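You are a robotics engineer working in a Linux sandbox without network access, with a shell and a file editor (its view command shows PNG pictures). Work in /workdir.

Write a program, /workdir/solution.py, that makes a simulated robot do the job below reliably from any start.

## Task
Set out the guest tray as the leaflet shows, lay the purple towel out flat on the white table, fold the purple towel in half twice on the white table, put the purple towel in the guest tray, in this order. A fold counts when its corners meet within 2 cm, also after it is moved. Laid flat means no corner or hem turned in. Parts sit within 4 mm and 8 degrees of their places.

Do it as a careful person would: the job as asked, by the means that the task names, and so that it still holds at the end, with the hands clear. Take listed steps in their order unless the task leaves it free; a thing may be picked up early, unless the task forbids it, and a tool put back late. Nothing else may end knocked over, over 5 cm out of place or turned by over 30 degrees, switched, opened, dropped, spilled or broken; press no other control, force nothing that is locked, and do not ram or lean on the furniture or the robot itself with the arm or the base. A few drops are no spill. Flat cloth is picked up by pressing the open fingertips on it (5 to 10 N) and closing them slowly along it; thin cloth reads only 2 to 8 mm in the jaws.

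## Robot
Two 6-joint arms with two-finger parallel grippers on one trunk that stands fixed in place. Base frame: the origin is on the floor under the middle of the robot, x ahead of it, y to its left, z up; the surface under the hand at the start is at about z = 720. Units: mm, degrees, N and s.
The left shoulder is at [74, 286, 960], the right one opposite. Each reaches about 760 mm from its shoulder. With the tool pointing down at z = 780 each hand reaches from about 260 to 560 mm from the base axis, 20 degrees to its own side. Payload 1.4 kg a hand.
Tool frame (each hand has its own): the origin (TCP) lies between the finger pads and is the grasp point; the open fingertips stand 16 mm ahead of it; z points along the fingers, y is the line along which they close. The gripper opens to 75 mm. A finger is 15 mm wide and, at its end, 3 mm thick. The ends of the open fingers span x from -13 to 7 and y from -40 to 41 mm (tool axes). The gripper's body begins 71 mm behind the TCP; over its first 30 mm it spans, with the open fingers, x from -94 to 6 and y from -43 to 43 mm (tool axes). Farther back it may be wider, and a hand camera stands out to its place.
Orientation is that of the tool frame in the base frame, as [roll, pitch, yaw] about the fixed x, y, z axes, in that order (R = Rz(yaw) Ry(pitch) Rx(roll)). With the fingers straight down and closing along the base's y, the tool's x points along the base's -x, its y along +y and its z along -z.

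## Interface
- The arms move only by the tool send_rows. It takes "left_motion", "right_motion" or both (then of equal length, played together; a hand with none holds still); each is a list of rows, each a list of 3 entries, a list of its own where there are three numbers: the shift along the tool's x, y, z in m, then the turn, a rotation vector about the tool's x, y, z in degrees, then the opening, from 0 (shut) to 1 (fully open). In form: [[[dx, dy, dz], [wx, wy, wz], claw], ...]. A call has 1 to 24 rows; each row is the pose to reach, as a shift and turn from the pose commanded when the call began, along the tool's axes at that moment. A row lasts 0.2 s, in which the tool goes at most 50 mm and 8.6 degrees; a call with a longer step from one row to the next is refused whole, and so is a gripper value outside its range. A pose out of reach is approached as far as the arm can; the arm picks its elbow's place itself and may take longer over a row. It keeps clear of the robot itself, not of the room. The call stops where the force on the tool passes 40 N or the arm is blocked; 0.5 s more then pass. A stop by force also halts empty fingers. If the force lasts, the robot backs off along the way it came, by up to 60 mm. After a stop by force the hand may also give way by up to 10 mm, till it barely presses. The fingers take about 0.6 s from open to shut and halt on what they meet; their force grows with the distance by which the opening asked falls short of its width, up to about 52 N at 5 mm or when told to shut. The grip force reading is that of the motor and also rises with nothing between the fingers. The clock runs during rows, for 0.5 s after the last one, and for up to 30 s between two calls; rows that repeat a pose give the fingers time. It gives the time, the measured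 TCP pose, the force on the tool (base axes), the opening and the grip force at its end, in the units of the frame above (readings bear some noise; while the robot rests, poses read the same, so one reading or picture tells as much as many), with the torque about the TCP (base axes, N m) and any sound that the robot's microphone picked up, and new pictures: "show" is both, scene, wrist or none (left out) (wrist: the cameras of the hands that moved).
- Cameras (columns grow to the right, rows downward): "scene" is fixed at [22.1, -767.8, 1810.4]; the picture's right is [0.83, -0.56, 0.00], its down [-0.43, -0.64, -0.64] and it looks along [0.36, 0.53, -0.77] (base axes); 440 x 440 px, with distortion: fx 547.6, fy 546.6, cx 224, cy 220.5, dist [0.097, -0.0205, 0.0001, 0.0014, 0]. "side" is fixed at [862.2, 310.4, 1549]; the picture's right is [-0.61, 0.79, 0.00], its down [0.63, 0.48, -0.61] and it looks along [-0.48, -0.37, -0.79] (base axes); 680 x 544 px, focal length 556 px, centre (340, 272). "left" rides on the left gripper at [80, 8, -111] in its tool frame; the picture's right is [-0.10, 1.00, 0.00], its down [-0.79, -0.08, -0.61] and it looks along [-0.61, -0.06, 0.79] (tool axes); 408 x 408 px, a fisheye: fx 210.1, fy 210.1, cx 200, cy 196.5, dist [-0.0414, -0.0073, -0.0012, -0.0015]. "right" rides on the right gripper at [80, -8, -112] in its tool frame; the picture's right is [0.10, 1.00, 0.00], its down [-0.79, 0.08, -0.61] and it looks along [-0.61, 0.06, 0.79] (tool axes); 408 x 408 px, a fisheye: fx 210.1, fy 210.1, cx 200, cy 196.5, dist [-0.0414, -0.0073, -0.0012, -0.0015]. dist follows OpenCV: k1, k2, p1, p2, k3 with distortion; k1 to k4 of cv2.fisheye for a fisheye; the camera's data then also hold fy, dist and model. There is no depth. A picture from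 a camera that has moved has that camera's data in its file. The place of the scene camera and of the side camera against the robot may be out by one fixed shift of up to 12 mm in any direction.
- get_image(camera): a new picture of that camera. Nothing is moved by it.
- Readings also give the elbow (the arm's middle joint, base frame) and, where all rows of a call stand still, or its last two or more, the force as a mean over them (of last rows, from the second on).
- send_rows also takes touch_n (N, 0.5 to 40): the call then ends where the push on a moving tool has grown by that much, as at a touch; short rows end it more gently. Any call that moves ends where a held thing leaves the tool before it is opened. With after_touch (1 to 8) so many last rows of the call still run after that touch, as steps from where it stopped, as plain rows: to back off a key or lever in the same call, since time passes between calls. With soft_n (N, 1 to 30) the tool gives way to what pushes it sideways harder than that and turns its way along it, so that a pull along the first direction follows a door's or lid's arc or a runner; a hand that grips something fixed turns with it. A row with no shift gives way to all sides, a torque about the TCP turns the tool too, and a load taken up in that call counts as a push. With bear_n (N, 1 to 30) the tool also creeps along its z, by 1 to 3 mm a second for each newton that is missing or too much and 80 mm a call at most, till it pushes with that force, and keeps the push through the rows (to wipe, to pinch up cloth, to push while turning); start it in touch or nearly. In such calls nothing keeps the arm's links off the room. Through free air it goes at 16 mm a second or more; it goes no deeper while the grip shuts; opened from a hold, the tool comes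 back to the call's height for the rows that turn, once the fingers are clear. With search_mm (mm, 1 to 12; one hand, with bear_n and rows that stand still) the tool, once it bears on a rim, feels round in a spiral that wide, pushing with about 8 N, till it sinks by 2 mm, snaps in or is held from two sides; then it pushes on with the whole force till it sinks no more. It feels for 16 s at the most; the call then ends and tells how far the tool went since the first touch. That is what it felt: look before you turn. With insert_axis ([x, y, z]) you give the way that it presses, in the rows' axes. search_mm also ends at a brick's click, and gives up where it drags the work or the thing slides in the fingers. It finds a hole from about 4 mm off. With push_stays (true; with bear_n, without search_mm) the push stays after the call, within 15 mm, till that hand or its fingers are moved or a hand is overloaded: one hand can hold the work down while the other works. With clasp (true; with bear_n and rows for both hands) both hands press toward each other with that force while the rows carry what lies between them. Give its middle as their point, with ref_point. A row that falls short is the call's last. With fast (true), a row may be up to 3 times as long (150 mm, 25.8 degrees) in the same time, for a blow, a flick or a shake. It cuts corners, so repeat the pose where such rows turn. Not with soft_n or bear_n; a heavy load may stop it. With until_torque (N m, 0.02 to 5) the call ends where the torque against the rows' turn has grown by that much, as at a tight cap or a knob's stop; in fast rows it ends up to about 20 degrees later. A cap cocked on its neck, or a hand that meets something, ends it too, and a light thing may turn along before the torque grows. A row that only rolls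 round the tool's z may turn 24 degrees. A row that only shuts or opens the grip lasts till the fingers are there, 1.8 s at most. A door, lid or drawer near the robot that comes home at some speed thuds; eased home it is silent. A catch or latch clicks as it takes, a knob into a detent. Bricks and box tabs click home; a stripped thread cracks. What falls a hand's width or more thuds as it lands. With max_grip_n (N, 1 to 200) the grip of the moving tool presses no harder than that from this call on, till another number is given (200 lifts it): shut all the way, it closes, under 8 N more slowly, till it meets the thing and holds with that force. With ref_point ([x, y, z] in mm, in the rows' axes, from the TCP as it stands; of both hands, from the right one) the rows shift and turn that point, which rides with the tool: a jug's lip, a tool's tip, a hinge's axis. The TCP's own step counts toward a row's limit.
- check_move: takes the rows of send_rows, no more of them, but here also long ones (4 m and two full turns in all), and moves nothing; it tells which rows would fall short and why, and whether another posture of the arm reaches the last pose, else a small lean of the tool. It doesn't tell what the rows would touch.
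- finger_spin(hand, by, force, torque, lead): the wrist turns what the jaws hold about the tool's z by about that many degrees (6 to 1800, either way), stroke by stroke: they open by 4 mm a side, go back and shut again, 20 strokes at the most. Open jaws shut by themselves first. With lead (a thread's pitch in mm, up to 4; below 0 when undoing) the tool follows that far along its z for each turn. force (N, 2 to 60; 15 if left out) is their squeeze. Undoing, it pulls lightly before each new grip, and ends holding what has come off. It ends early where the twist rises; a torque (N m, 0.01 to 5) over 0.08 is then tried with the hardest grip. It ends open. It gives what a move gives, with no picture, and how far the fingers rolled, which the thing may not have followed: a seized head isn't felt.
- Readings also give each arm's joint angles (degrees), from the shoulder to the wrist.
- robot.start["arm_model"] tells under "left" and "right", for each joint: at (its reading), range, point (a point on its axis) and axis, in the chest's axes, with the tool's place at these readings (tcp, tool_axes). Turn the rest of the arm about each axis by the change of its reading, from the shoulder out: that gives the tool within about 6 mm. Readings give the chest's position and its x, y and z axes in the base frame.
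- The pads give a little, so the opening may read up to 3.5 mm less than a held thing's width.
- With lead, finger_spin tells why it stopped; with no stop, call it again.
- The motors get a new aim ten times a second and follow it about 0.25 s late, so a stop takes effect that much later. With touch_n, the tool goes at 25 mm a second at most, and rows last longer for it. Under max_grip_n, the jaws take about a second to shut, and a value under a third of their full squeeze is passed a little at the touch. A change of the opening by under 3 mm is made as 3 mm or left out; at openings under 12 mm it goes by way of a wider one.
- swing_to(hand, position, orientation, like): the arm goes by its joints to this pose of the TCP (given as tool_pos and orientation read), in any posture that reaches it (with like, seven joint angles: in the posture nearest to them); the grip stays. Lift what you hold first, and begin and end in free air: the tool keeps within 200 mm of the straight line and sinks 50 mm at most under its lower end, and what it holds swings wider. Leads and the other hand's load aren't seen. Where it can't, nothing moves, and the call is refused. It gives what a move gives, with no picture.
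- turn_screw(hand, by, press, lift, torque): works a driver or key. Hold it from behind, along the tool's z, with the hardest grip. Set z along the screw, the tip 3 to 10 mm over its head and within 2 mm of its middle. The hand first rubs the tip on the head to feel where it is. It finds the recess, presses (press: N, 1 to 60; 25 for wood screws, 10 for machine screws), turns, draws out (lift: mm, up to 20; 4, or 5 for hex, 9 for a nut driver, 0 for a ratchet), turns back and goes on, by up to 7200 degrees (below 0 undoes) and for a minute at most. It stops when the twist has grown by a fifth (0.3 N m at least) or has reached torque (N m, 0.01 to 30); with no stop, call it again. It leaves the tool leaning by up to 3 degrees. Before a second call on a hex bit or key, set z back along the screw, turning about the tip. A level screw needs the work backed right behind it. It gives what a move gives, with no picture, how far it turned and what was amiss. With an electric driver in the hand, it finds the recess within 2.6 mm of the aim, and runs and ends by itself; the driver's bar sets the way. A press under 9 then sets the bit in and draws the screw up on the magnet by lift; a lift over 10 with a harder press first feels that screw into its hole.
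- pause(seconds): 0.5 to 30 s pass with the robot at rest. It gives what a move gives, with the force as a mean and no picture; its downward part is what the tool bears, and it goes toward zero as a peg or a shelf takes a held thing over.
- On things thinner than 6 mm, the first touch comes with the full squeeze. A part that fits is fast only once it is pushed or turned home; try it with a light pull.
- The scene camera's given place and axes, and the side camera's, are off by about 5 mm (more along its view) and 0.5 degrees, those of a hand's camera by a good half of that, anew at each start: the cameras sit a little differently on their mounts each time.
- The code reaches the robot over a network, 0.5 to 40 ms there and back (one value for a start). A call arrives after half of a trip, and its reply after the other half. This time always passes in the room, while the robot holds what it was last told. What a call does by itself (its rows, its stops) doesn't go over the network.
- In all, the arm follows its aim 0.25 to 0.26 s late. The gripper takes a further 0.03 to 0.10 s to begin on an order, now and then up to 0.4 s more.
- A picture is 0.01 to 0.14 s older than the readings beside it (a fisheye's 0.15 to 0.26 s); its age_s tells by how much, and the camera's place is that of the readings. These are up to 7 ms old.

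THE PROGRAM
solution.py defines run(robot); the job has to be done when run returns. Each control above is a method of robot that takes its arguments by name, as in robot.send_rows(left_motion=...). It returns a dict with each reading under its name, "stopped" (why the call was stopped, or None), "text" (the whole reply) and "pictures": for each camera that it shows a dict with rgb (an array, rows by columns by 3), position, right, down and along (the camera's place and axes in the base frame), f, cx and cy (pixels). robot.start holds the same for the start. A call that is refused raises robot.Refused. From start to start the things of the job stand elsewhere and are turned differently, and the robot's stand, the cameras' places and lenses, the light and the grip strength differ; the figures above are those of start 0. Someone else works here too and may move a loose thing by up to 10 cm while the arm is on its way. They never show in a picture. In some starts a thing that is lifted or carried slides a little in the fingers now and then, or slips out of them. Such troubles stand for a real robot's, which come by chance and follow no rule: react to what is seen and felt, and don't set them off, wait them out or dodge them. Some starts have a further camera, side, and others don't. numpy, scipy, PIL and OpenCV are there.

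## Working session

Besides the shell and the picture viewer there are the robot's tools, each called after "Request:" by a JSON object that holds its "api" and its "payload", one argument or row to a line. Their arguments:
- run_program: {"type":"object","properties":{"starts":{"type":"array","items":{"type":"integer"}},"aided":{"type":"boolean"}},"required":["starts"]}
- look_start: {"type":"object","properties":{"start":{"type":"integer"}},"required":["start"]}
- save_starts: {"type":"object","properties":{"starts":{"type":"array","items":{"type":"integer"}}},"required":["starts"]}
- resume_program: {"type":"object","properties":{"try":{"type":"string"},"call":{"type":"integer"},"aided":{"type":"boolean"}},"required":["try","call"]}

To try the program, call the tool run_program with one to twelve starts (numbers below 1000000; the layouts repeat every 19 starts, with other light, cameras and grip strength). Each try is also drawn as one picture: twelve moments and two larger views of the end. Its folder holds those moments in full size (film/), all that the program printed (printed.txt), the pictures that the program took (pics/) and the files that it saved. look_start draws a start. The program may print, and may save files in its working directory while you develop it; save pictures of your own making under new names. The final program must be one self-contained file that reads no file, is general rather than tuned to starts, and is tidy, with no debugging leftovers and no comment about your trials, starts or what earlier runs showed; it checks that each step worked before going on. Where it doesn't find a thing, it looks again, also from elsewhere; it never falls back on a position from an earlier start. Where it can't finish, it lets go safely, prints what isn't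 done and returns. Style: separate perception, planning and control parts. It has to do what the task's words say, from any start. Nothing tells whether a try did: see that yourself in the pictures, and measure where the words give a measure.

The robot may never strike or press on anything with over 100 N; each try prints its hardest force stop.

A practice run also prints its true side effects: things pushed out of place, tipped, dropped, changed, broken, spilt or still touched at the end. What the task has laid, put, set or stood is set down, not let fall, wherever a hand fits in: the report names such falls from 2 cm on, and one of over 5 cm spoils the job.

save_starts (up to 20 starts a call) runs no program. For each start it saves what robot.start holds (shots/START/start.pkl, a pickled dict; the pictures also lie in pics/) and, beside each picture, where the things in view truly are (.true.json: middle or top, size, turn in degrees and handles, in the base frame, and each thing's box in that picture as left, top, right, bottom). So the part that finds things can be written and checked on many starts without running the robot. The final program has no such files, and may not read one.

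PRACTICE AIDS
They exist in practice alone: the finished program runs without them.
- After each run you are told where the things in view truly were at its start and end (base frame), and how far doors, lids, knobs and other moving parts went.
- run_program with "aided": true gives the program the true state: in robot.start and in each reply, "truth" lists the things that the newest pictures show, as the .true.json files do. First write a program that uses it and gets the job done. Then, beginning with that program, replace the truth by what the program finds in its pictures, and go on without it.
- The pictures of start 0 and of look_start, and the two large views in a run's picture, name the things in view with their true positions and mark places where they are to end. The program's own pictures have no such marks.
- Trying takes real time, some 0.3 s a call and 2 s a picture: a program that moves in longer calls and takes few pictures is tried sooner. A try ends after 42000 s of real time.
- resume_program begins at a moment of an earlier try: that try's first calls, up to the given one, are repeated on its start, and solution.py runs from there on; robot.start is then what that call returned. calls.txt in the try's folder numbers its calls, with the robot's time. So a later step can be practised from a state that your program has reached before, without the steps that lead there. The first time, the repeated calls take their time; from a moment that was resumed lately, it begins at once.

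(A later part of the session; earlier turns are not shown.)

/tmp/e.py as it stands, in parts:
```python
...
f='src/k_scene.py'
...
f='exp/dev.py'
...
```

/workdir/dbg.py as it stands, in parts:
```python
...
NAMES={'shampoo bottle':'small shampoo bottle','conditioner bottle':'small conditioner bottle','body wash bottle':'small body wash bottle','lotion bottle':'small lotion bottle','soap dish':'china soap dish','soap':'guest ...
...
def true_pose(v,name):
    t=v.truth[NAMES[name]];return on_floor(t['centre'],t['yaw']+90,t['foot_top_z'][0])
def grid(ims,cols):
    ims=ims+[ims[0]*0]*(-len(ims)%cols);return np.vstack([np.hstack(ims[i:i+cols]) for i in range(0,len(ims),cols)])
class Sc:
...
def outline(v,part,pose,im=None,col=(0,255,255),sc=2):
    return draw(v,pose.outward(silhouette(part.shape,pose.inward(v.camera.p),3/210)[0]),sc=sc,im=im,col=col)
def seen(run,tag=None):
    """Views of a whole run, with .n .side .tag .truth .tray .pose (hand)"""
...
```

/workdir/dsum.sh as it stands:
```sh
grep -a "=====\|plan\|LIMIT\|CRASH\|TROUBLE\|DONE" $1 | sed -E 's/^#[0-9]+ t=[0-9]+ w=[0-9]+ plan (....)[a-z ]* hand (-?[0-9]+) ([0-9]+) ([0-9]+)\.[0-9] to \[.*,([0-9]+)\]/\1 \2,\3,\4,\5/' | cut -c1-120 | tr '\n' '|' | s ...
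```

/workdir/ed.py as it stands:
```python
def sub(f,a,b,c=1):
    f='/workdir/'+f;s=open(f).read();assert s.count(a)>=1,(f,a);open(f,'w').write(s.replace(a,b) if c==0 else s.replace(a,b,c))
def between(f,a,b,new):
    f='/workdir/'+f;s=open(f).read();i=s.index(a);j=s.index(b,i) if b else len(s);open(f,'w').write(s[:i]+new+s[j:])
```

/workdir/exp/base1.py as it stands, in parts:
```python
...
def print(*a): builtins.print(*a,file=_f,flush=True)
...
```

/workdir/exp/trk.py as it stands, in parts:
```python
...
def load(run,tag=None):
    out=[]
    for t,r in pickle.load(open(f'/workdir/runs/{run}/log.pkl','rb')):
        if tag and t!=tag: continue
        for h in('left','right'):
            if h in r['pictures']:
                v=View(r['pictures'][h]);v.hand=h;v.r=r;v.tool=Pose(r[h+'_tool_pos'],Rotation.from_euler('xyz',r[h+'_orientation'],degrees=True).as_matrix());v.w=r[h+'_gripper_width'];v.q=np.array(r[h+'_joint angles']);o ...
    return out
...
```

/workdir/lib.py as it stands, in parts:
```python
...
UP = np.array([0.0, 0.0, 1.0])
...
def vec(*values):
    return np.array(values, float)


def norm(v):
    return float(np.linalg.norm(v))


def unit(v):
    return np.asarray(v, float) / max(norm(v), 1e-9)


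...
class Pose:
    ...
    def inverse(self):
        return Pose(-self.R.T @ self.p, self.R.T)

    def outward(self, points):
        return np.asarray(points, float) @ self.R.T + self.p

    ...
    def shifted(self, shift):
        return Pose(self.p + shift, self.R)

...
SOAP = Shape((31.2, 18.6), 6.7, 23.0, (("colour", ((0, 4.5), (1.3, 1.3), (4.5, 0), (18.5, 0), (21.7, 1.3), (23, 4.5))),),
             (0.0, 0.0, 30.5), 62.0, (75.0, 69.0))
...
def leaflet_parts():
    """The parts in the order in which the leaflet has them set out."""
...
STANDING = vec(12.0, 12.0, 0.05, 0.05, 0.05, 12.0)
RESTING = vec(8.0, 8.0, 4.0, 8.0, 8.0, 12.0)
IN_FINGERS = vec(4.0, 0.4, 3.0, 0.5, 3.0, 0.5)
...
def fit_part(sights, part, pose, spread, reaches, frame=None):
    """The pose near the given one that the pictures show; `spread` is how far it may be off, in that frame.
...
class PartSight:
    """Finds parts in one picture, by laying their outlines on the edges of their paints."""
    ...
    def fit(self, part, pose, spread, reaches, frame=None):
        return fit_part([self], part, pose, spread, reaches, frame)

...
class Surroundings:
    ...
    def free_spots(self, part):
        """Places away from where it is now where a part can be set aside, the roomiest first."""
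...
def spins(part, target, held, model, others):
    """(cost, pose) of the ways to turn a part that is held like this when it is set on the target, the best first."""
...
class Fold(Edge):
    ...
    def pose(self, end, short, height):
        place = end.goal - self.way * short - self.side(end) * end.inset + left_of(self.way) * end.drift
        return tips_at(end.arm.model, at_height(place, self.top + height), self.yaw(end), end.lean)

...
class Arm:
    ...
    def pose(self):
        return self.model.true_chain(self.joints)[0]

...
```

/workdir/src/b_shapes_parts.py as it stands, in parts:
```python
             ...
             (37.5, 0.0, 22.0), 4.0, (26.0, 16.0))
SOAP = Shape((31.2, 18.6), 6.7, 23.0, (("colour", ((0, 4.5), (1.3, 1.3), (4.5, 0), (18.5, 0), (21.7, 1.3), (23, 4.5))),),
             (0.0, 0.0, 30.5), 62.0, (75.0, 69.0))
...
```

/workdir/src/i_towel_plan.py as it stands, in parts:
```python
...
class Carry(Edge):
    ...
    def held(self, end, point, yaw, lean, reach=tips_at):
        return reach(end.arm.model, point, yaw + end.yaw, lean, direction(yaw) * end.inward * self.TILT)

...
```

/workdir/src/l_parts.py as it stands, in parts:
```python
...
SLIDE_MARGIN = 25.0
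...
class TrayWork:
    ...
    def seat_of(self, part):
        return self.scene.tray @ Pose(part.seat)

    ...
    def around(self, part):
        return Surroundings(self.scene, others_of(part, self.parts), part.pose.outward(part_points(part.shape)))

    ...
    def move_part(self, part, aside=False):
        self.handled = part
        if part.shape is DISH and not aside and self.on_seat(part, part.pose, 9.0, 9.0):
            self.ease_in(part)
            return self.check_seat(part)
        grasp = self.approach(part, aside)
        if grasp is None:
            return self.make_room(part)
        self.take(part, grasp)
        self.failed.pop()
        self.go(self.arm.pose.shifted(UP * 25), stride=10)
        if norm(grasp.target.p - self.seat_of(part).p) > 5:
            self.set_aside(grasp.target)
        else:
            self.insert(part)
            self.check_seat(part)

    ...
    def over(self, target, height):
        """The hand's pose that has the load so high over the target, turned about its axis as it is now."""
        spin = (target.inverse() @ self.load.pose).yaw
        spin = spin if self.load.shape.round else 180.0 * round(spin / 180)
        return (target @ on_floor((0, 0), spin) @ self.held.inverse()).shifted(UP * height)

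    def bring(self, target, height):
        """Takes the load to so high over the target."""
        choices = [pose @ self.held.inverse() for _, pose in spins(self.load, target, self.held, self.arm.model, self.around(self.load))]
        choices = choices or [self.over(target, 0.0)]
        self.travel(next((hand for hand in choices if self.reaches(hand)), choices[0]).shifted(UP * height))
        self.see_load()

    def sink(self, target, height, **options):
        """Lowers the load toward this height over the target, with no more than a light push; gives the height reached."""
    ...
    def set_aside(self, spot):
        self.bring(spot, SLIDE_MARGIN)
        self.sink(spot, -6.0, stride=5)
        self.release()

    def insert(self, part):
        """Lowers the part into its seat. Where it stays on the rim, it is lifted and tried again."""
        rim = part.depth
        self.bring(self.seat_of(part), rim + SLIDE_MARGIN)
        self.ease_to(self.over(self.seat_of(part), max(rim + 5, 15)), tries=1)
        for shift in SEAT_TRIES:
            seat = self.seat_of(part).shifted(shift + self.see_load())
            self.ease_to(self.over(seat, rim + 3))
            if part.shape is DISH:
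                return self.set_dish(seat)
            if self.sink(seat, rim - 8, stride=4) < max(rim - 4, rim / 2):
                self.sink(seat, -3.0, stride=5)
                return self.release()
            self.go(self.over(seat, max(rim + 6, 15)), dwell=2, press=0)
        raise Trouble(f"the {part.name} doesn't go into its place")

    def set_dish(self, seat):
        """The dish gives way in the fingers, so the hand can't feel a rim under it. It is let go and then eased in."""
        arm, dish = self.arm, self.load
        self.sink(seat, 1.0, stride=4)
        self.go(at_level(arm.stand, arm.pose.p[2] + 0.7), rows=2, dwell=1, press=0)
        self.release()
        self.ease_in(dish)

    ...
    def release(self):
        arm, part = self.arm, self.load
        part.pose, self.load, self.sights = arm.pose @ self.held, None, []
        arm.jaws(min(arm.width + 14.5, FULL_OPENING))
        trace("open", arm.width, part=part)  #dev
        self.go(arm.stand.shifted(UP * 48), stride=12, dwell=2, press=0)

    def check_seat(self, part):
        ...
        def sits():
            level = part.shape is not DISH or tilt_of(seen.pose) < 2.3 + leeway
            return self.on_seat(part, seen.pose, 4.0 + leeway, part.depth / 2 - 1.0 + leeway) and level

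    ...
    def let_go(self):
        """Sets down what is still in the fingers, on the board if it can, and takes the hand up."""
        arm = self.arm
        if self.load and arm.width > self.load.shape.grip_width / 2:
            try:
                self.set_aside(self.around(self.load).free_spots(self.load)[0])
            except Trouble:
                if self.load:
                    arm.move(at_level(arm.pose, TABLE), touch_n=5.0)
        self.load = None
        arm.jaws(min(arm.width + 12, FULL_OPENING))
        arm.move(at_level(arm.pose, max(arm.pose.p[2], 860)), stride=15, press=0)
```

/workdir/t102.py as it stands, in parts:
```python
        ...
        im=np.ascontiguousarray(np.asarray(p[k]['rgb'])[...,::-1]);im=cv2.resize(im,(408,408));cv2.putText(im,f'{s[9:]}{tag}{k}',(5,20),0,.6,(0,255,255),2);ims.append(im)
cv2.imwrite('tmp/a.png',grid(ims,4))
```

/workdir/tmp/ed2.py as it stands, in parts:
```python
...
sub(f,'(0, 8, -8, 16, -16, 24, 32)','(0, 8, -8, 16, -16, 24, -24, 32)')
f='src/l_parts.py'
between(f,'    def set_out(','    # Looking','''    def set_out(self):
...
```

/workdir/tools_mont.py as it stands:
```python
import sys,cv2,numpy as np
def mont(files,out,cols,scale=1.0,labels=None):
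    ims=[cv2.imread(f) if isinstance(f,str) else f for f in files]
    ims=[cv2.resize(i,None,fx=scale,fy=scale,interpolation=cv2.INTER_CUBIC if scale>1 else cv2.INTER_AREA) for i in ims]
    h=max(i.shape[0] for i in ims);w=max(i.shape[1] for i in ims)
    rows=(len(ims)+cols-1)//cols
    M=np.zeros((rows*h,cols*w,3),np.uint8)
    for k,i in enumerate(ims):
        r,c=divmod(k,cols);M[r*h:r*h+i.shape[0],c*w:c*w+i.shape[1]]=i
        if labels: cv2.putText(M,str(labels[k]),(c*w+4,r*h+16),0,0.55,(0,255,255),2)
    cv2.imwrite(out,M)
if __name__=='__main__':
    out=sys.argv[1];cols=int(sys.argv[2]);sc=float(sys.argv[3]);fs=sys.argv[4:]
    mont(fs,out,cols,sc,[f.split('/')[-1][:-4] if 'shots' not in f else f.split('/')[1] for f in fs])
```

```bash
cd /workdir && cat dbg.py | head -80; cat src/c_camera.py | sed -n 1,110p
```

```text
from lib import *
import pickle,glob
from tools_mont import mont
np.set_printoptions(precision=1,suppress=True,linewidth=220)
def logs(run):
    f=open(glob.glob(f'/workdir/runs/{run}/log.pkl')[0],'rb');out=[]
    while True:
        try: out.append(pickle.load(f))
        except Exception: return out
        for p in out[-1][2].get('pictures',{}).values():
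            if np.ndim(p['rgb'])==1: p['rgb']=cv2.imdecode(p['rgb'],1)
class Done(Exception): pass
class Replay:
    Refused=Done
    def __init__(s,run): s.log=logs(run);s.start=s.log[0][2];s.n=0
    def __getattr__(s,name):
        def call(**kw):
            s.n+=1
            if s.n>=len(s.log) or s.log[s.n][0]!=name: raise Done(f'{s.n} {name}')
            return s.log[s.n][2]
        return call
def draw(view,points=None,sc=2,col=(0,255,255),im=None,px=None):
    if im is None: im=cv2.resize(np.clip(view.rgb[...,::-1],0,255).astype(np.uint8),None,fx=sc,fy=sc,interpolation=cv2.INTER_CUBIC)
    if points is not None: px=view.project(np.array(points))
    if px is not None:
        for u in px.reshape(-1,2): cv2.circle(im,(int((u[0]+.5)*sc),int((u[1]+.5)*sc)),1,col,-1)
    return im
def views(run):
    """[(n, side, View, true corners, hand pose)] of a run that began with begin()"""
    import os
    fn=f'/workdir/tmp/v_{run}.pkl';log=logs(run)
    rp=Replay(run);body=Body(rp);scene=Scene(body);truth={}
    def tr(res):
        for t in res.get('truth',[]): truth[t['name']]=t
    tr(log[0][2])
    if os.path.exists(fn): saved=pickle.load(open(fn,'rb'))
    else:
        if truth: scene.tray=on_floor(truth['bamboo guest tray']['centre']);scene.board=scene.tray@on_floor(BOARD_MIDDLE)
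        for n,(name,kw,res) in enumerate(log[:17]):
            if name=='get_image' and kw['camera'] in('left','right'):
                rp.n=n-1;scene.sight_tray(getattr(body,kw['camera']))
            elif n and 'clock' in res and 'left_tool_pos' in res: body.take(res)
        saved={a.side:(a.model.errors,a.mount.p,a.mount.R) for a in(body.left,body.right)};pickle.dump(saved,open(fn,'wb'))
    for a in(body.left,body.right): a.model.errors=saved[a.side][0];a.mount=Pose(*saved[a.side][1:])
    out=[]
    for n,(name,kw,res) in enumerate(log):
        tr(res)
        if 'left_joint angles' in res and name!='get_image': body.take(res)
        if n>8 and name=='get_image' and kw['camera'] in('left','right'):
            a=getattr(body,kw['camera']);rp.n=n-1
            out.append((n,a.side,a.picture(),np.array(truth['purple towel']['own_corners']) if truth else None,a.pose))
    return out
def topdown(v,x0,x1,y0,y1,z=724,res=1.0):
    X,Y=np.meshgrid(np.arange(x1,x0,-res),np.arange(y1,y0,-res),indexing='ij');px=v.project(np.stack([X,Y,X*0+z],-1))
    im=np.clip(sample(v.rgb,px),0,255)*(0.3+0.7*v.shows(px))[...,None]
    return np.ascontiguousarray(im[...,::-1].astype(np.uint8)),(lambda p:(int((y1-p[1])/res),int((x1-p[0])/res)))
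NAMES={'shampoo bottle':'small shampoo bottle','conditioner bottle':'small conditioner bottle','body wash bottle':'small body wash bottle','lotion bottle':'small lotion bottle','soap dish':'china soap dish','soap':'guest soap','jar':'cotton pad jar','lid':'wooden jar lid'}
def shots(run,tags=None,names=None):
    """views of a parts run with .tag .name .truth .n .tray"""
    log=logs(run);T=pickle.load(open(f'/workdir/runs/{run}/tags.pkl','rb'));out=[];W=[]
    for n,(tag,name,cp,cR,mp,mR,op,hp,hR,tray,truth) in T.items():
        if (tags and tag not in tags) or (names and name not in names): continue
        v=View(log[n][2]['pictures']['right'],Pose(cp,cR),Pose(mp,mR),op,W);v.tag,v.name,v.truth,v.n,v.tray,v.run=tag,name,truth,n,on_floor(tray),run;out.append(v)
    return out
def true_pose(v,name):
    t=v.truth[NAMES[name]];return on_floor(t['centre'],t['yaw']+90,t['foot_top_z'][0])
def grid(ims,cols):
    ims=ims+[ims[0]*0]*(-len(ims)%cols);return np.vstack([np.hstack(ims[i:i+cols]) for i in range(0,len(ims),cols)])
class Sc:
    def __init__(s,v): s.tray=v.tray;s.board=v.tray@on_floor(BOARD_MIDDLE);s.bay_taken=False
def true_parts(v):
    parts=leaflet_parts()
    for p in parts: p.pose=true_pose(v,p.name)
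    return parts
def outline(v,part,pose,im=None,col=(0,255,255),sc=2):
    return draw(v,pose.outward(silhouette(part.shape,pose.inward(v.camera.p),3/210)[0]),sc=sc,im=im,col=col)
def seen(run,tag=None):
    """Views of a whole run, with .n .side .tag .truth .tray .pose (hand)"""
    log=logs(run);f=open(f'/workdir/runs/{run}/views.pkl','rb');out=[];W={'left':[],'right':[]}
    while True:


# =============================================================================
# Perception: pictures and edges
# =============================================================================

WHITE = 170.0


def sample(image, pixels):
    """Bilinear values of an image at an array of (column, row) pairs."""
    flat = pixels.reshape(-1, 2).astype(np.float32)
    padded = np.zeros((-(-len(flat) // 512) * 512 or 512, 2), np.float32)
    padded[:len(flat)] = flat
    values = cv2.remap(image, padded.reshape(-1, 512, 2), None, cv2.INTER_LINEAR, borderMode=cv2.BORDER_REPLICATE)
    return values.reshape((-1,) + image.shape[2:])[:len(flat)].reshape(pixels.shape[:-1] + image.shape[2:])


def camera_pose(picture):
    left, _, right = np.linalg.svd(np.array([picture["right"], picture["down"], picture["along"]], float).T)
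    return Pose(picture["position"], left @ right)


class View:
    """A picture of a hand's fisheye camera, white-balanced on the table, with where it was taken from."""

    def __init__(self, picture, camera, mount, opening, whites):
        self.focal = vec(picture["f"], picture.get("fy", picture["f"]))
        self.centre = vec(picture["cx"], picture["cy"])
        self.bend = np.array(picture["dist"], float)
        self.camera, self.mount, self.opening = camera, mount, opening
        raw = np.asarray(picture["rgb"], np.float32)
        self.hidden = self._behind_gripper(raw.shape[:2])
        self.rgb = raw * (WHITE / self._table_colour(raw, whites))
        self.grey = self.rgb.mean(axis=2)
        hsv = cv2.cvtColor(cv2.GaussianBlur(self.rgb, (0, 0), 0.8), cv2.COLOR_RGB2HSV)
        self.hue, self.saturation, self.value = cv2.split(hsv)

    @property
    def hand(self):
        return self.camera @ self.mount.inverse()

    def _distorted(self, angle):
        square = np.minimum(angle * angle, 2.0)
        return 1 + square * np.polyval(self.bend[::-1], square)

    def project(self, points, camera=None):
        local = (camera or self.camera).inward(points)
        off_axis = np.hypot(local[..., 0], local[..., 1]) + 1e-9
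        angle = np.arctan2(off_axis, local[..., 2])
        return local[..., :2] * (angle * self._distorted(angle) / off_axis)[..., None] * self.focal + self.centre

    def sight(self, pixels):
        """World directions in which these pixels look."""
        flat = (np.asarray(pixels, float) - self.centre) / self.focal
        radius = np.linalg.norm(flat, axis=-1) + 1e-9
        angle = radius
        for _ in range(8):
            angle = radius / self._distorted(angle)
        local = np.concatenate([flat * (np.sin(angle) / radius)[..., None], np.cos(angle)[..., None]], axis=-1)
        return local @ self.camera.R.T

    def on_plane(self, pixels, z):
        way = self.sight(pixels)
        return self.camera.p + way * ((z - self.camera.p[2]) / np.minimum(way[..., 2], -1e-3))[..., None]

    def shows(self, pixels):
        return sample(self.hidden, pixels) < 0.1

    def coloured(self, hue, width, saturation, value=30.0):
        near = np.abs(wrap(self.hue - hue)) < width
        return (near & (self.saturation > saturation) & (self.value > value)).astype(np.float32)

    def pale(self, value=95.0):
        return ((self.saturation < 0.2) & (self.value > value)).astype(np.float32)

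    def unknown(self):
        """Pixels that show the robot itself, or nothing."""
        dark = ((self.value < 70) & (self.saturation < 0.22)).astype(np.uint8)
        return np.maximum(self.hidden, cv2.morphologyEx(dark, cv2.MORPH_OPEN, np.ones((5, 5))))

    def _behind_gripper(self, shape):
        rows, columns = np.indices(shape)
        mask = (np.hypot(columns - self.centre[0], rows - self.centre[1]) > 0.99 * self.focal[0]).astype(np.uint8)
        mask[int(self.project(vec(5.0, 0.0, -52.0), self.mount)[1]):] = 1
        for side in (1, -1):
            inner, outer, end = finger_outline(self.opening, side, FINGER_Z)
            corners = self.project(np.vstack([end, outer, inner[::-1]]), self.mount)
            cv2.fillPoly(mask, [np.round(corners).astype(np.int32)], 1)
        return cv2.dilate(mask, np.ones((5, 5)), borderValue=1).astype(np.float32)

    def _table_colour(self, raw, whites):
        """As bright as in this picture, and of the hue that it has had in most; `whites` gathers them."""
        rows, columns = np.indices(raw.shape[:2])[:, ::4, ::4]
        colours = raw[::4, ::4]
        top, low = colours.max(axis=2), colours.min(axis=2)
        downward = self.sight(np.stack([columns, rows], axis=-1))[..., 2] < -0.5
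        table = downward & (self.hidden[::4, ::4] == 0) & (top > 95) & (top - low < 0.25 * top)
        if table.sum() > 50:
            whites.append(np.median(colours[table], axis=0))
        if not whites:
            return np.full(3, WHITE, np.float32)
        return (np.median([white / white.mean() for white in whites], axis=0) * whites[-1].mean()).astype(np.float32)


class Fit:
    """Fitted parameters, their information matrix, and how many of the edge points in sight agree."""

    def __init__(self, values, information, agreeing, in_sight):
        self.values, self.information = values, information
```

```bash
cd /workdir && sed -n 80,100p dbg.py; cat > t110.py <<'E'
# soap fit bias
from dbg import *
import lib,dataclasses
V=[]
for k in range(171,183):
    for v in seen(f'045_start{k}'):
        if v.side=='right' and v.tag[1] in('sight',) or 'sight' in v.tag:
            t=v.truth.get('guest soap')
            if t is None: continue
            d=norm(np.array(t['centre'])-v.pose.p)
            if d<110 and t['tilt']<3: v.k=k;V.append(v)
pickle.dump(V,open('tmp/soapviews.pkl','wb'))
print(len(V),[(v.k,v.tag[2]) for v in V[:8]],V[0].truth['guest soap'])
E
python t110.py
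```

```text
    while True:
        try: d=pickle.load(f)
        except Exception: return out
        if tag and tag not in d['tag']: continue
        v=View(log[d['n']][2]['pictures'][d['side']],Pose(*d['camera']),Pose(*d['mount']),d['opening'],W[d['side']])
        v.n,v.side,v.tag,v.truth,v.tray,v.pose,v.run=d['n'],d['side'],d['tag'],d['truth'],Pose(*d['tray']),Pose(*d['hand']),run;out.append(v)
69 [(171, 'watch'), (171, 'watch'), (171, 'see_load'), (171, 'see_load'), (171, 'check_seat'), (172, 'watch'), (172, 'watch'), (172, 'see_load')] {'name': 'guest soap', 'centre': array([ 281., -385.,  739.]), 'size': [38.0, 62.0, 23.0], 'yaw': -92.0, 'tilt': 0, 'foot_top_z': [728.0, 751.0]}
```

```bash
cd /workdir && cat > t111.py <<'E'
from dbg import *
import lib,dataclasses
V=pickle.load(open('tmp/soapviews.pkl','rb'))
def ev(shape,show=False):
    res={}
    for v in V:
        parts=leaflet_parts()
        for p in parts:
            p.pose=true_pose(v,p.name) if NAMES[p.name] in v.truth else None
        soap=parts[5];soap.shape=shape;T=soap.pose
        S=PartSight(v,Sc(v),parts);tag=v.tag[2]
        if tag=='watch': f=S.fit(soap,T,STANDING,(5,3,2,2))
        elif tag=='see_load': f=S.fit(soap,T,IN_FINGERS,(5,3,2,2),v.hand)
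        else: f=fit_part([S],soap,T,RESTING,(5,3,2,2))
        e=f.pose.outward(UP*11.5)-T.outward(UP*11.5);away=unit((T.p-v.camera.p)*vec(1,1,0))
        res.setdefault(tag,[]).append([e@away,np.cross(away,e)[2],e[2],f.agreeing/f.in_sight*100])
        if show and v.k in(171,174,181): ims.append(outline(v,soap,T,sc=3)[300:900,300:900])
    for t,r in res.items(): print('  ',t,len(r),np.mean(r,0),np.std(r,0))
ims=[]
ev(SOAP,True);cv2.imwrite('tmp/a.png',cv2.resize(grid(ims,5),None,fx=.6,fy=.6,interpolation=cv2.INTER_AREA))
for c in [((2,4.5),(3.3,1.3),(6.5,0),(18.5,0),(21.7,1.3),(23,4.5)),((0,6.7),(2,2),(6.7,0),(16.3,0),(21,2),(23,6.7)),((4,3),(8,0),(18.5,0),(21.7,1.3),(23,4.5))]:
    print(c);ev(dataclasses.replace(SOAP,pieces=(('colour',c),)))
E
python t111.py
```

```text
   watch 35 [ 1.2 -0.2 -0.  84.7] [ 1.   0.7  0.  14.6]
   see_load 22 [ 1.2  0.  -0.9 85.7] [0.7 0.2 1.2 9.2]
   check_seat 12 [ 1.4  0.  -1.8 96.7] [0.7 0.5 0.7 2.5]
((2, 4.5), (3.3, 1.3), (6.5, 0), (18.5, 0), (21.7, 1.3), (23, 4.5))
   watch 35 [ 0.7 -0.2 -0.  88.4] [1.3 0.8 0.  8.3]
   see_load 22 [-0.2  0.   0.3 83. ] [0.8 0.2 1.2 8.5]
   check_seat 12 [ 1.4  0.  -1.8 97.5] [0.7 0.5 0.7 2.1]
((0, 6.7), (2, 2), (6.7, 0), (16.3, 0), (21, 2), (23, 6.7))
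   watch 35 [ 1.2 -0.3  0.  80.7] [ 1.3  0.7  0.  12.6]
   see_load 22 [-1.1  0.1  2.8 77.4] [ 0.8  0.2  1.4 12.2]
   check_seat 12 [ 1.5  0.1 -0.  97.2] [0.5 0.4 0.5 2.7]
((4, 3), (8, 0), (18.5, 0), (21.7, 1.3), (23, 4.5))
   watch 35 [ 0.2 -0.2 -0.  82.1] [ 1.8  0.8  0.  10. ]
   see_load 22 [-1.4  0.   1.2 78.8] [ 1.4  0.1  1.3 10.5]
   check_seat 12 [ 1.3  0.  -1.7 97.2] [0.7 0.5 0.6 2.8]
```

View /workdir/tmp/a.png

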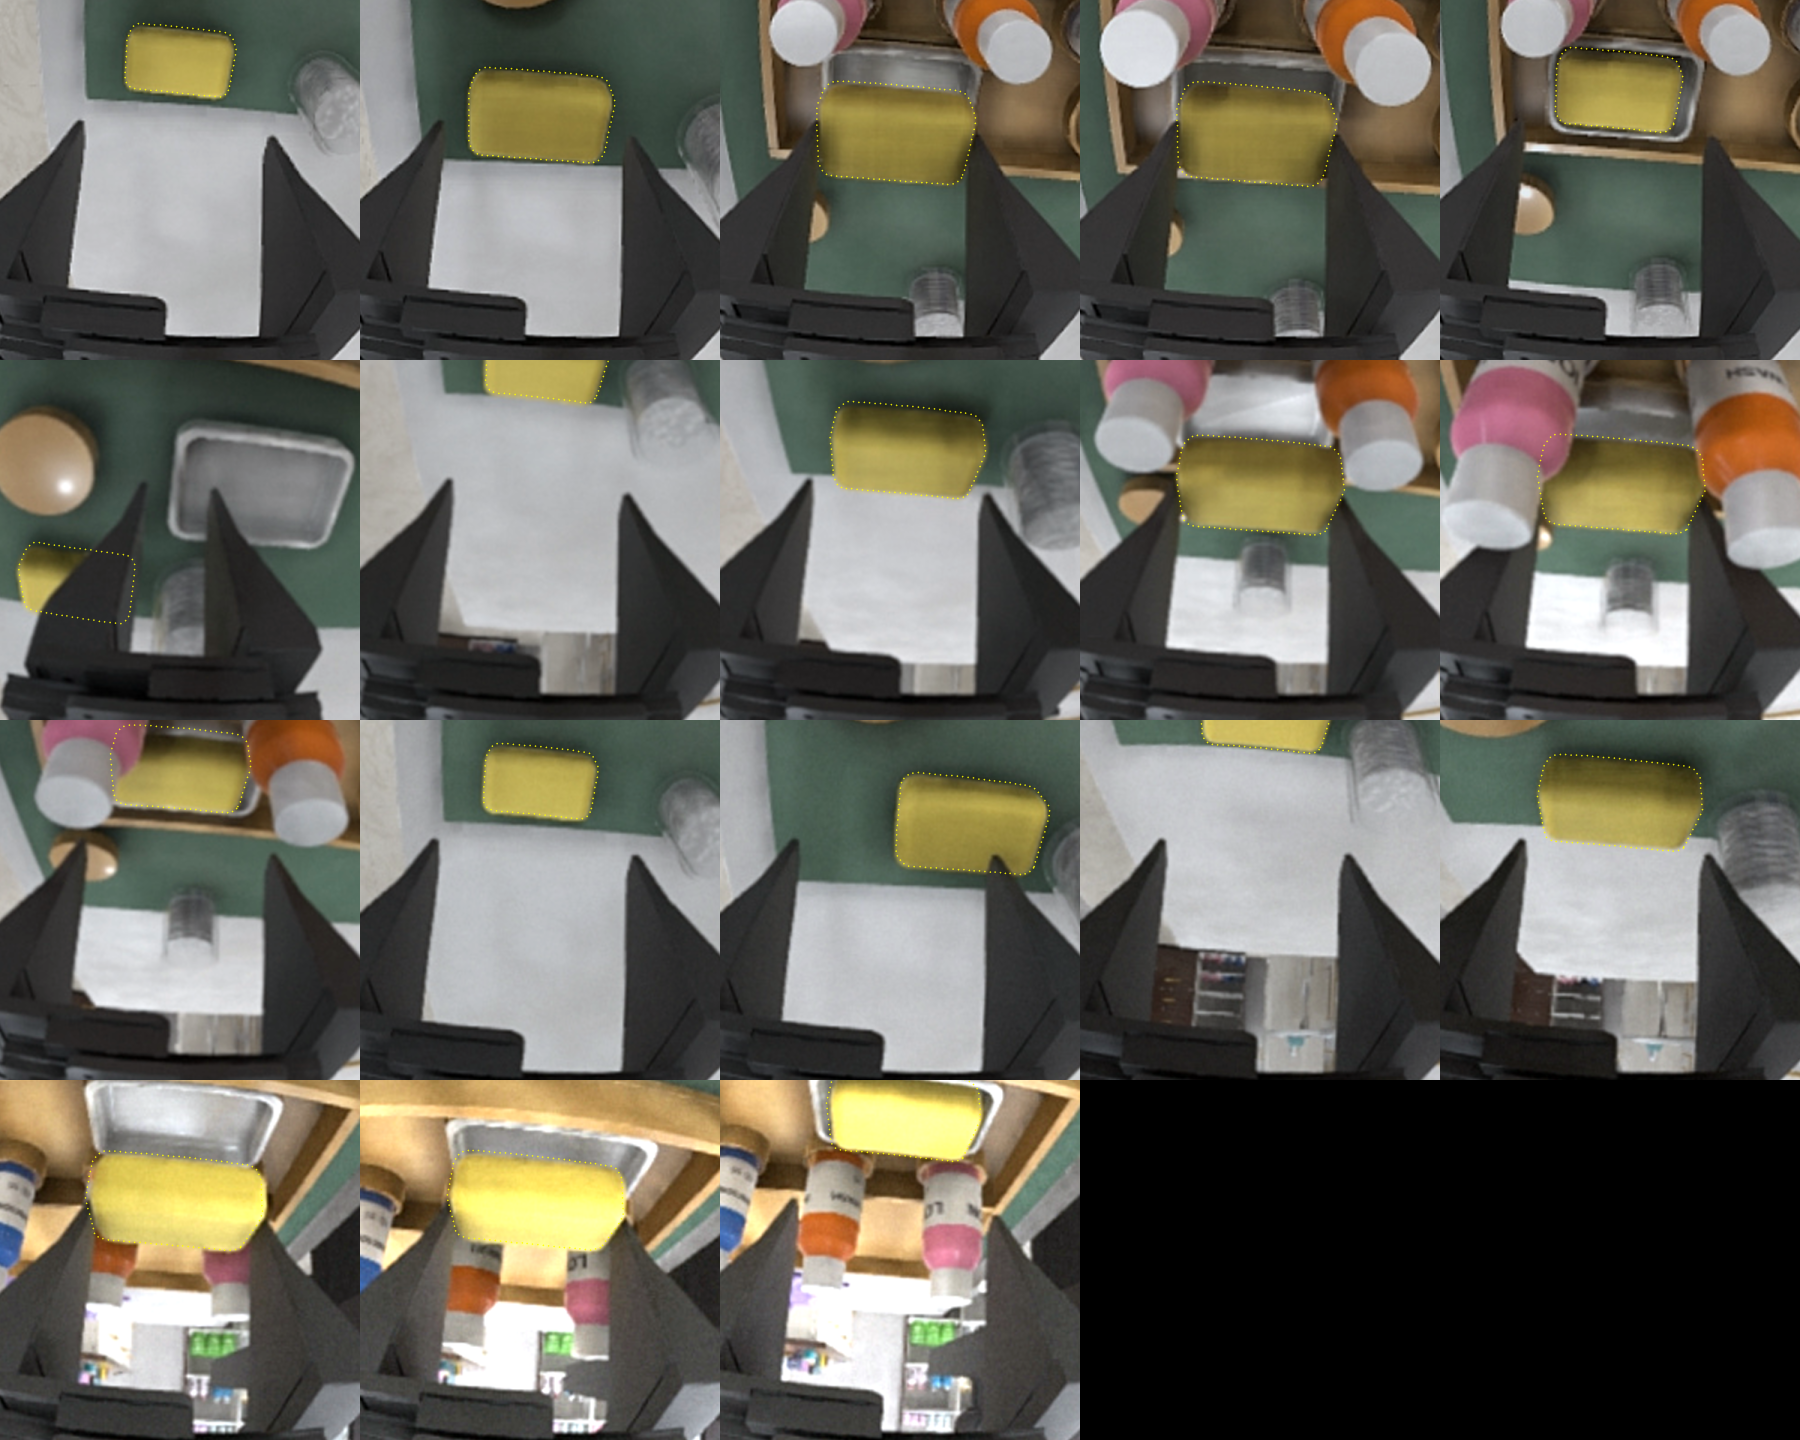

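```bash
cd /workdir && python - <<'E'
from ed import *
sub('src/b_shapes_parts.py','((0, 4.5), (1.3, 1.3), (4.5, 0), (18.5, 0)','((2, 4.5), (3.3, 1.3), (6.5, 0), (18.5, 0)')
sub('src/l_parts.py','''                self.sink(seat, -3.0, stride=5)
                return self.release()
''','''                self.sink(self.centre_on(seat) if part.shape is SOAP else seat, -3.0, stride=5)
                return self.release()
''')
sub('src/l_parts.py','''    def set_dish(self, seat):''','''    def centre_on(self, seat):
        """Nothing guides the soap in its dish, so the hand takes out its own drift; gives the aim that does so."""
        aim = seat
        for _ in range(2):
            drift = ((self.arm.pose @ self.held).p - seat.p) * vec(1, 1, 0)
            if norm(drift) > 1.0:
                aim = aim.shifted(-drift)
                self.sink(aim, 3.5, rows=2)
        return aim

    def set_dish(self, seat):''')
E
for k in 178 180; do echo == $k; awk '/plan soap dish hand/{f=1} /plan soap hand/{f=0} f' runs/045_start$k/out.txt | grep -v locate | sed -E 's/ w=[0-9]+//' | cut -c1-190 | head -48; done
```

```text
== 178
#122 t=248 plan soap dish hand 92 0 26.0 to [284,-186,734] 0 0
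#124 t=253   watch soap dish [-9,-3,0] | err [0,0,0] seat [34,-97,-6] tilt 0
#126 t=256   watch soap dish [-6,-9,0] | err [-1,-1,0] seat [34,-97,-6] tilt 0
#129 t=261 shut 3.6 [-4,6,12] | err [0,-1,0] seat [33,-97,-6] tilt 0
#133 t=267   load 122 180 [3,-370,208] bias [-5,1,-1] | err [0,-1,1] seat [1,3,35] tilt 0
#134 t=269   ease [49,-17,177,-5,-10,-4]
#134 t=269 TROUBLE a move of the right hand ended early (something is in its way)
#138 t=281   load 101 180 [4,-369,206] bias [0,0,0] | err [1,-1,1] seat [163,-142,20] tilt 1
#139 t=284 down -0.1 [-11,-10] [0,0,5]
#140 t=285 open 18.4 | err [1,0,0] seat [162,-144,-6] tilt 0
#147 t=298   seat shampoo bottle [10,10,0] 0.0 -1
#147 t=298   seat conditioner bottle [2,1,0] 0.0 -3
#147 t=298   seat body wash bottle [-4,3,0] 0.0 0
#147 t=298   seat lotion bottle [-6,16,0] 0.0 0
#147 t=298   seat soap dish [1611,-1449,-60] 0.0 0
#148 t=298 plan soap dish hand -90 0 26.0 to [284,-186,734] 0 0
#150 t=314   watch soap dish [0,23,0] | err [-1,1,0] seat [162,-144,-6] tilt 0
#152 t=316   watch soap dish [7,5,0] | err [0,2,0] seat [162,-144,-6] tilt 0
#158 t=324 shut 3.6 [0,-5,11] | err [1,2,0] seat [161,-144,-6] tilt 0
#162 t=332   load 112 128 [-13,-374,211] bias [-3,11,0] | err [0,-1,0] seat [3,-1,32] tilt 1
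#163 t=334   ease [-5,-21,-6,-4,1,-1]
#164 t=334   load 87 116 [-16,-375,214] bias [-2,9,1] | err [0,-1,0] seat [0,-3,13] tilt 1
#165 t=336   ease [8,12,8,3,-1,1]
#166 t=338   ease [-6,-1,9,1,-1,2]
#167 t=339 down 1.2 [-16,-6] [1,-1,3]
#169 t=341 open 18.8 | err [0,0,-1] seat [-2,0,0] tilt 4
#183 t=368 check 187 219 | err [-1,1,0] seat [1,-1,0] tilt 0
#183 t=368   seat soap dish [5,-15,7] 1.4 0
== 180
#125 t=246 plan soap dish hand 92 0 26.0 to [386,-180,734] 0 0
#127 t=250   watch soap dish [-11,-7,0] | err [-1,0,0] seat [34,-97,-6] tilt 0
#129 t=253   watch soap dish [0,-7,0] | err [-1,-1,0] seat [34,-97,-6] tilt 0
#134 t=260 shut 3.5 [-1,-8,9] | err [-1,-1,0] seat [34,-97,-6] tilt 0
#138 t=265   load 130 183 [-8,-371,206] bias [-2,-2,-2] | err [0,-1,1] seat [4,2,35] tilt 1
#139 t=267   ease [70,13,172,5,-18,-2]
#139 t=267 TROUBLE a move of the right hand ended early (something is in its way)
#142 t=273   load 134 185 [-6,-370,200] bias [0,0,0] | err [0,-1,1] seat [157,-138,-6] tilt 1
#143 t=275 down -0.3 [-63,30] [-1,2,8]
#144 t=276 open 17.5 | err [1,-2,0] seat [157,-138,-6] tilt 0
#151 t=290   seat shampoo bottle [0,3,0] 0.0 -2
#151 t=290   seat conditioner bottle [-1,2,0] 0.0 -1
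#151 t=290   seat body wash bottle [-2,6,0] 0.0 0
#151 t=290   seat lotion bottle [-4,20,0] 0.0 0
#151 t=290   seat soap dish [1552,-1383,-40] 4.0 1
#152 t=290 plan soap dish hand 91 4 26.0 to [386,-180,734] 0 0
#155 t=312   watch soap dish [27,19,8] | err [1,0,3] seat [157,-138,-6] tilt 0
#157 t=314   watch soap dish [-6,-21,-27] | err [1,-1,0] seat [157,-138,-6] tilt 0
#160 t=320 shut 3.5 [-4,3,1] | err [2,-1,0] seat [156,-138,-6] tilt 0
   #162 t=320.7  ['right hand would fall short:row 11, 12, 13 (row 11: joint 6 at its end (1 is at the shoulder); sho']
#162 t=321   reach t: row 11,12,13 (row 11: joint 6 at its end (1 is at the shoulder); short by 8.0 mm and 122.0 degrees; another posture of 
#165 t=335   load 104 127 [-18,374,211] bias [-1,7,-8] | err [0,-1,0] seat [-1,-3,34] tilt 1
#166 t=338   ease [5,-7,0,2,-2,0]
#167 t=338   load 75 97 [-19,374,212] bias [0,6,-5] | err [0,-1,1] seat [1,-1,15] tilt 0
#168 t=340   ease [-6,11,4,1,1,-1]
#169 t=341   ease [5,9,-13,1,-1,2]
#170 t=343   ease [11,5,10,-1,-1,-1]
#171 t=344   ease [-10,-13,4,-1,1,0]
#172 t=346 down 0.7 [-8,-1] [1,-1,1]
#174 t=348 open 17.5 | err [0,0,0] seat [-1,1,0] tilt 0
#188 t=374 check 172 222 | err [1,0,0] seat [-1,0,0] tilt 0
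#188 t=374   seat soap dish [-6,-2,3] 1.2 0
```

```bash
cd /workdir && python - <<'E'
from ed import *
sub('src/l_parts.py','''        """Takes the load to so high over the target."""
        choices = [pose @ self.held.inverse() for _, pose in spins(self.load, target, self.held, self.arm.model, self.around(self.load))]
        choices = choices or [self.over(target, 0.0)]
''','''        """Takes the load to so high over the target, turned about its axis as suits the hand best."""
        poses = [pose for _, pose in spins(self.load, target, self.held, self.arm.model, self.around(self.load))]
        choices = [pose @ self.held.inverse() for pose in poses or [target]]
''')
sub('src/l_parts.py','''            self.insert(part)
''','''            self.insert(part, grasp.target)
''')
sub('src/l_parts.py','def insert(self, part):','def insert(self, part, target):')
sub('src/l_parts.py','self.bring(self.seat_of(part), rim + SLIDE_MARGIN)','self.bring(target, rim + SLIDE_MARGIN)')
sub('src/l_parts.py','self.set_aside(self.around(self.load).free_spots(self.load)[0])','self.set_aside(self.over(self.around(self.load).free_spots(self.load)[0], 0.0) @ self.held)')
E
f(){ sed -E 's/ w=[0-9]+//' | grep -v locate | cut -c1-175; }
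echo == 172; awk '/plan lid hand/{f=1} /variant/{f=0} f' runs/045_start172/out.txt | f | head -14
echo == 180; awk '/plan soap hand/{f=1} /plan jar/{f=0} f' runs/045_start180/out.txt | f | head -8
echo == 176; awk '/plan soap dish hand/{f=1} /plan soap hand/{f=0} f' runs/045_start176/out.txt | f | grep -v "seat .* bottle"| head -34
echo == 177; grep -B7 -A6 -m1 "40" <(cat runs/045_start177/out.txt | f | grep -B8 -A6 "force on") | head -30
```

```text
== 172
#210 t=385 plan lid hand -64 0 62.0 to [430,-264,784] 0 1
#212 t=396   watch lid [14,-15,0] | err [1,-1,0] seat [-191,-94,-56] tilt 0
#214 t=398   watch lid [-10,-9,0] | err [0,-2,0] seat [-191,-94,-56] tilt 0
#218 t=404 shut 47.8 [-3,-14,6] | err [2,-1,0] seat [-193,-95,-56] tilt 0
#222 t=410   load 64 71 [0,-1,211] bias [0,0,0] | err [0,0,-1] seat [-2,-2,32] tilt 1
#223 t=412   ease [6,6,3,-1,2,2]
#224 t=412   load 62 71 [-1,0,213] bias [0,0,0] | err [0,-1,-1] seat [0,1,16] tilt 0
#225 t=415   ease [-2,-3,5,0,-1,-3]
#226 t=416 down 5.0 [-3,15] [-1,0,4]
#228 t=417   load 66 72 [-2,-2,213] bias [0,0,0] | err [1,-2,0] seat [-6,2,8] tilt 1
#229 t=419   ease [76,-8,89,0,-18,0]
#229 t=419 TROUBLE a move of the right hand ended early (something is in its way)
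#232 t=424   load 70 71 [7,0,203] bias [0,0,0] | err [0,-2,1] seat [-50,-159,-32] tilt 1
#233 t=427 down -0.0 [16,-1] [0,0,5]
== 180
#189 t=374 plan soap hand -78 24 69.0 to [386,-180,739] 0 0
#191 t=380   lost soap 46 95
#191 t=380   watch soap [3,-20,0] | err [0,0,0] seat [-24,-190,-11] tilt 0
#192 t=380 plan soap hand -79 24 69.0 to [386,-180,739] 0 0
#194 t=384   lost soap 49 98
#194 t=384   watch soap [6,1,0] | err [1,0,0] seat [-24,-190,-11] tilt 0
#196 t=386   lost soap 51 123
#196 t=386 TROUBLE the soap isn't where it was
== 176
#122 t=235 plan soap dish hand -88 0 26.0 to [296,-402,734] 0 0
#124 t=242   watch soap dish [-4,-10,0] | err [0,0,0] seat [34,-97,-6] tilt 0
#126 t=244   watch soap dish [-3,6,0] | err [-1,0,0] seat [34,-97,-6] tilt 0
#128 t=249 shut 3.5 [5,-7,11] | err [0,0,0] seat [33,-97,-6] tilt 0
#132 t=254   load 97 112 [-19,375,202] bias [0,3,-3] | err [-1,0,1] seat [-2,-1,31] tilt 1
#133 t=256   ease [-28,-4,-20,-1,4,1]
#134 t=256   load 68 85 [-17,374,201] bias [-2,1,-1] | err [0,0,1] seat [-2,-1,12] tilt 1
#135 t=259   ease [48,-14,16,0,-5,0]
#136 t=260   ease [-16,3,-4,0,2,-1]
#137 t=262   ease [14,2,17,-1,-3,2]
#138 t=263   ease [-6,6,-13,2,2,0]
#139 t=265 down 4.7 [-15,13] [0,-1,10]
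#141 t=267 open 17.7 | err [0,0,5] seat [-1,1,0] tilt 0
#156 t=294 check 175 228 | err [0,-1,0] seat [0,1,0] tilt 0
#156 t=294   seat soap dish [2,9,11] 2.7 1
#156 t=294 TROUBLE the soap dish doesn't sit in its place
#162 t=304   seat soap dish [5,-3,35] 0.8 0
#176 t=342 check 175 231 | err [0,-1,0] seat [0,1,0] tilt 0
#176 t=342   seat soap dish [1,8,8] 2.4 0
#176 t=342 TROUBLE the soap dish doesn't sit in its place
#182 t=353   seat soap dish [2,-1,32] 0.7 0
#196 t=390 check 172 227 | err [-1,-1,0] seat [1,1,0] tilt 0
#196 t=390   seat soap dish [6,8,8] 2.5 0
== 177
#392 t=712 survey [[415,74],[451,191],[250,252],[214,124]] [207,210] [133,122] TRUE [[448,190,738],[446,203,723],[442,202,729],[441,176,733]] 0.27
#394 t=715 touched [404,141,733] [0,1,6] |
#395 t=716 pressed [404,142,733] [0,1,5] |
#396 t=718 drawn [405,141] -16 | [432,135] -15 | [409,142,732] [-2,2,7] z 732
#400 t=722 survey [[423,69],[462,184],[262,251],[223,123]] [207,211] [134,122] TRUE [[460,186,737],[457,197,723],[453,196,729],[452,170,732]] 0.27
#400 t=722 TOWEL STACKED [[460, 186, 737], [457, 197, 723], [453, 196, 729], [452, 170, 732]] sides [18  7 26 18] top 752.0 open 0.27
#405 t=734 touched [433,150,733] [1,2,7] | [266,207,730] [-3,2,12] |
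#406 t=735 pressed [433,149,731] [0,-1,10] | [266,207,729] [-1,0,10] |
```

```bash
cd /workdir && sed -i 's/tilt_of(seen.pose) < 2.3 + leeway/tilt_of(seen.pose) < 3.0 + leeway/' src/l_parts.py; for k in $(seq 171 182); do grep -B2 -A1 -E "^   #[0-9]+ t=[0-9.]+ [a-zA-Z]" runs/045_start$k/out.txt | grep -v "as much as was asked" | grep -B2 -A1 -E "^   #[0-9]+ t=[0-9.]+ [a-zA-Z]" | sed -E "s/ w=[0-9]+//; s/^/$k /" | cut -c1-200; done | head -60; tail -5 runs/045_start176/printed.txt; ls runs/045_start176
```

```text
173    #344 t=612.0  ["left hand out of reach, approached as far as the arm can:row 1 (row 1: the arm would meet the robot's body; short by 11.0 mm an"]
173 #344 t=612 pressed [443,108,727] [-3,-3,21] | [269,144,728] [-1,1,8] |
173    #345 t=614.9 stopped in row 9 (right hand): the arm was blocked; the commanded pose is now the measured 
173 #346 t=616 pinched [430,116,732] [0,-3,11] 8.7 | [294,136,728] [-1,1,13] 11.4 |
176    #421 t=750.1  ["left hand out of reach, approached as far as the arm can:row 1 (row 1: the arm would meet the robot's body; short by 10.0 mm an"]
176 #421 t=750 pressed [422,79,729] [-5,-7,23] | [260,113,728] [-1,2,15] |
176    #422 t=751.1 stopped in row 2 (right hand): the force on the tool passed its limit at 40 N (the reading 
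176 #423 t=754 pinched [409,90,736] [3,1,10] 9.9 | [283,105,729] [-2,0,14] 11.0 |
177 #405 t=734 touched [433,150,733] [1,2,7] | [266,207,730] [-3,2,12] |
177 #406 t=735 pressed [433,149,731] [0,-1,10] | [266,207,729] [-1,0,10] |
177    #407 t=735.7 stopped in row 3 (left hand): the force on the tool passed its limit at 40 N (the readings 
177 #408 t=738 pinched [417,161,735] [2,0,12] 9.3 | [292,196,731] [-2,0,11] 10.9 |
Trying again: the soap dish doesn't sit in its place.
Trying again: the soap dish doesn't sit in its place.
The tray is set out, and the towel lies folded in it.
calls.txt
film
film.png
log.pkl
out.txt
pics
printed.txt
solution.py
state314.pkl
state342.pkl
state362.pkl
state397.pkl
state413.pkl
views.pkl
```

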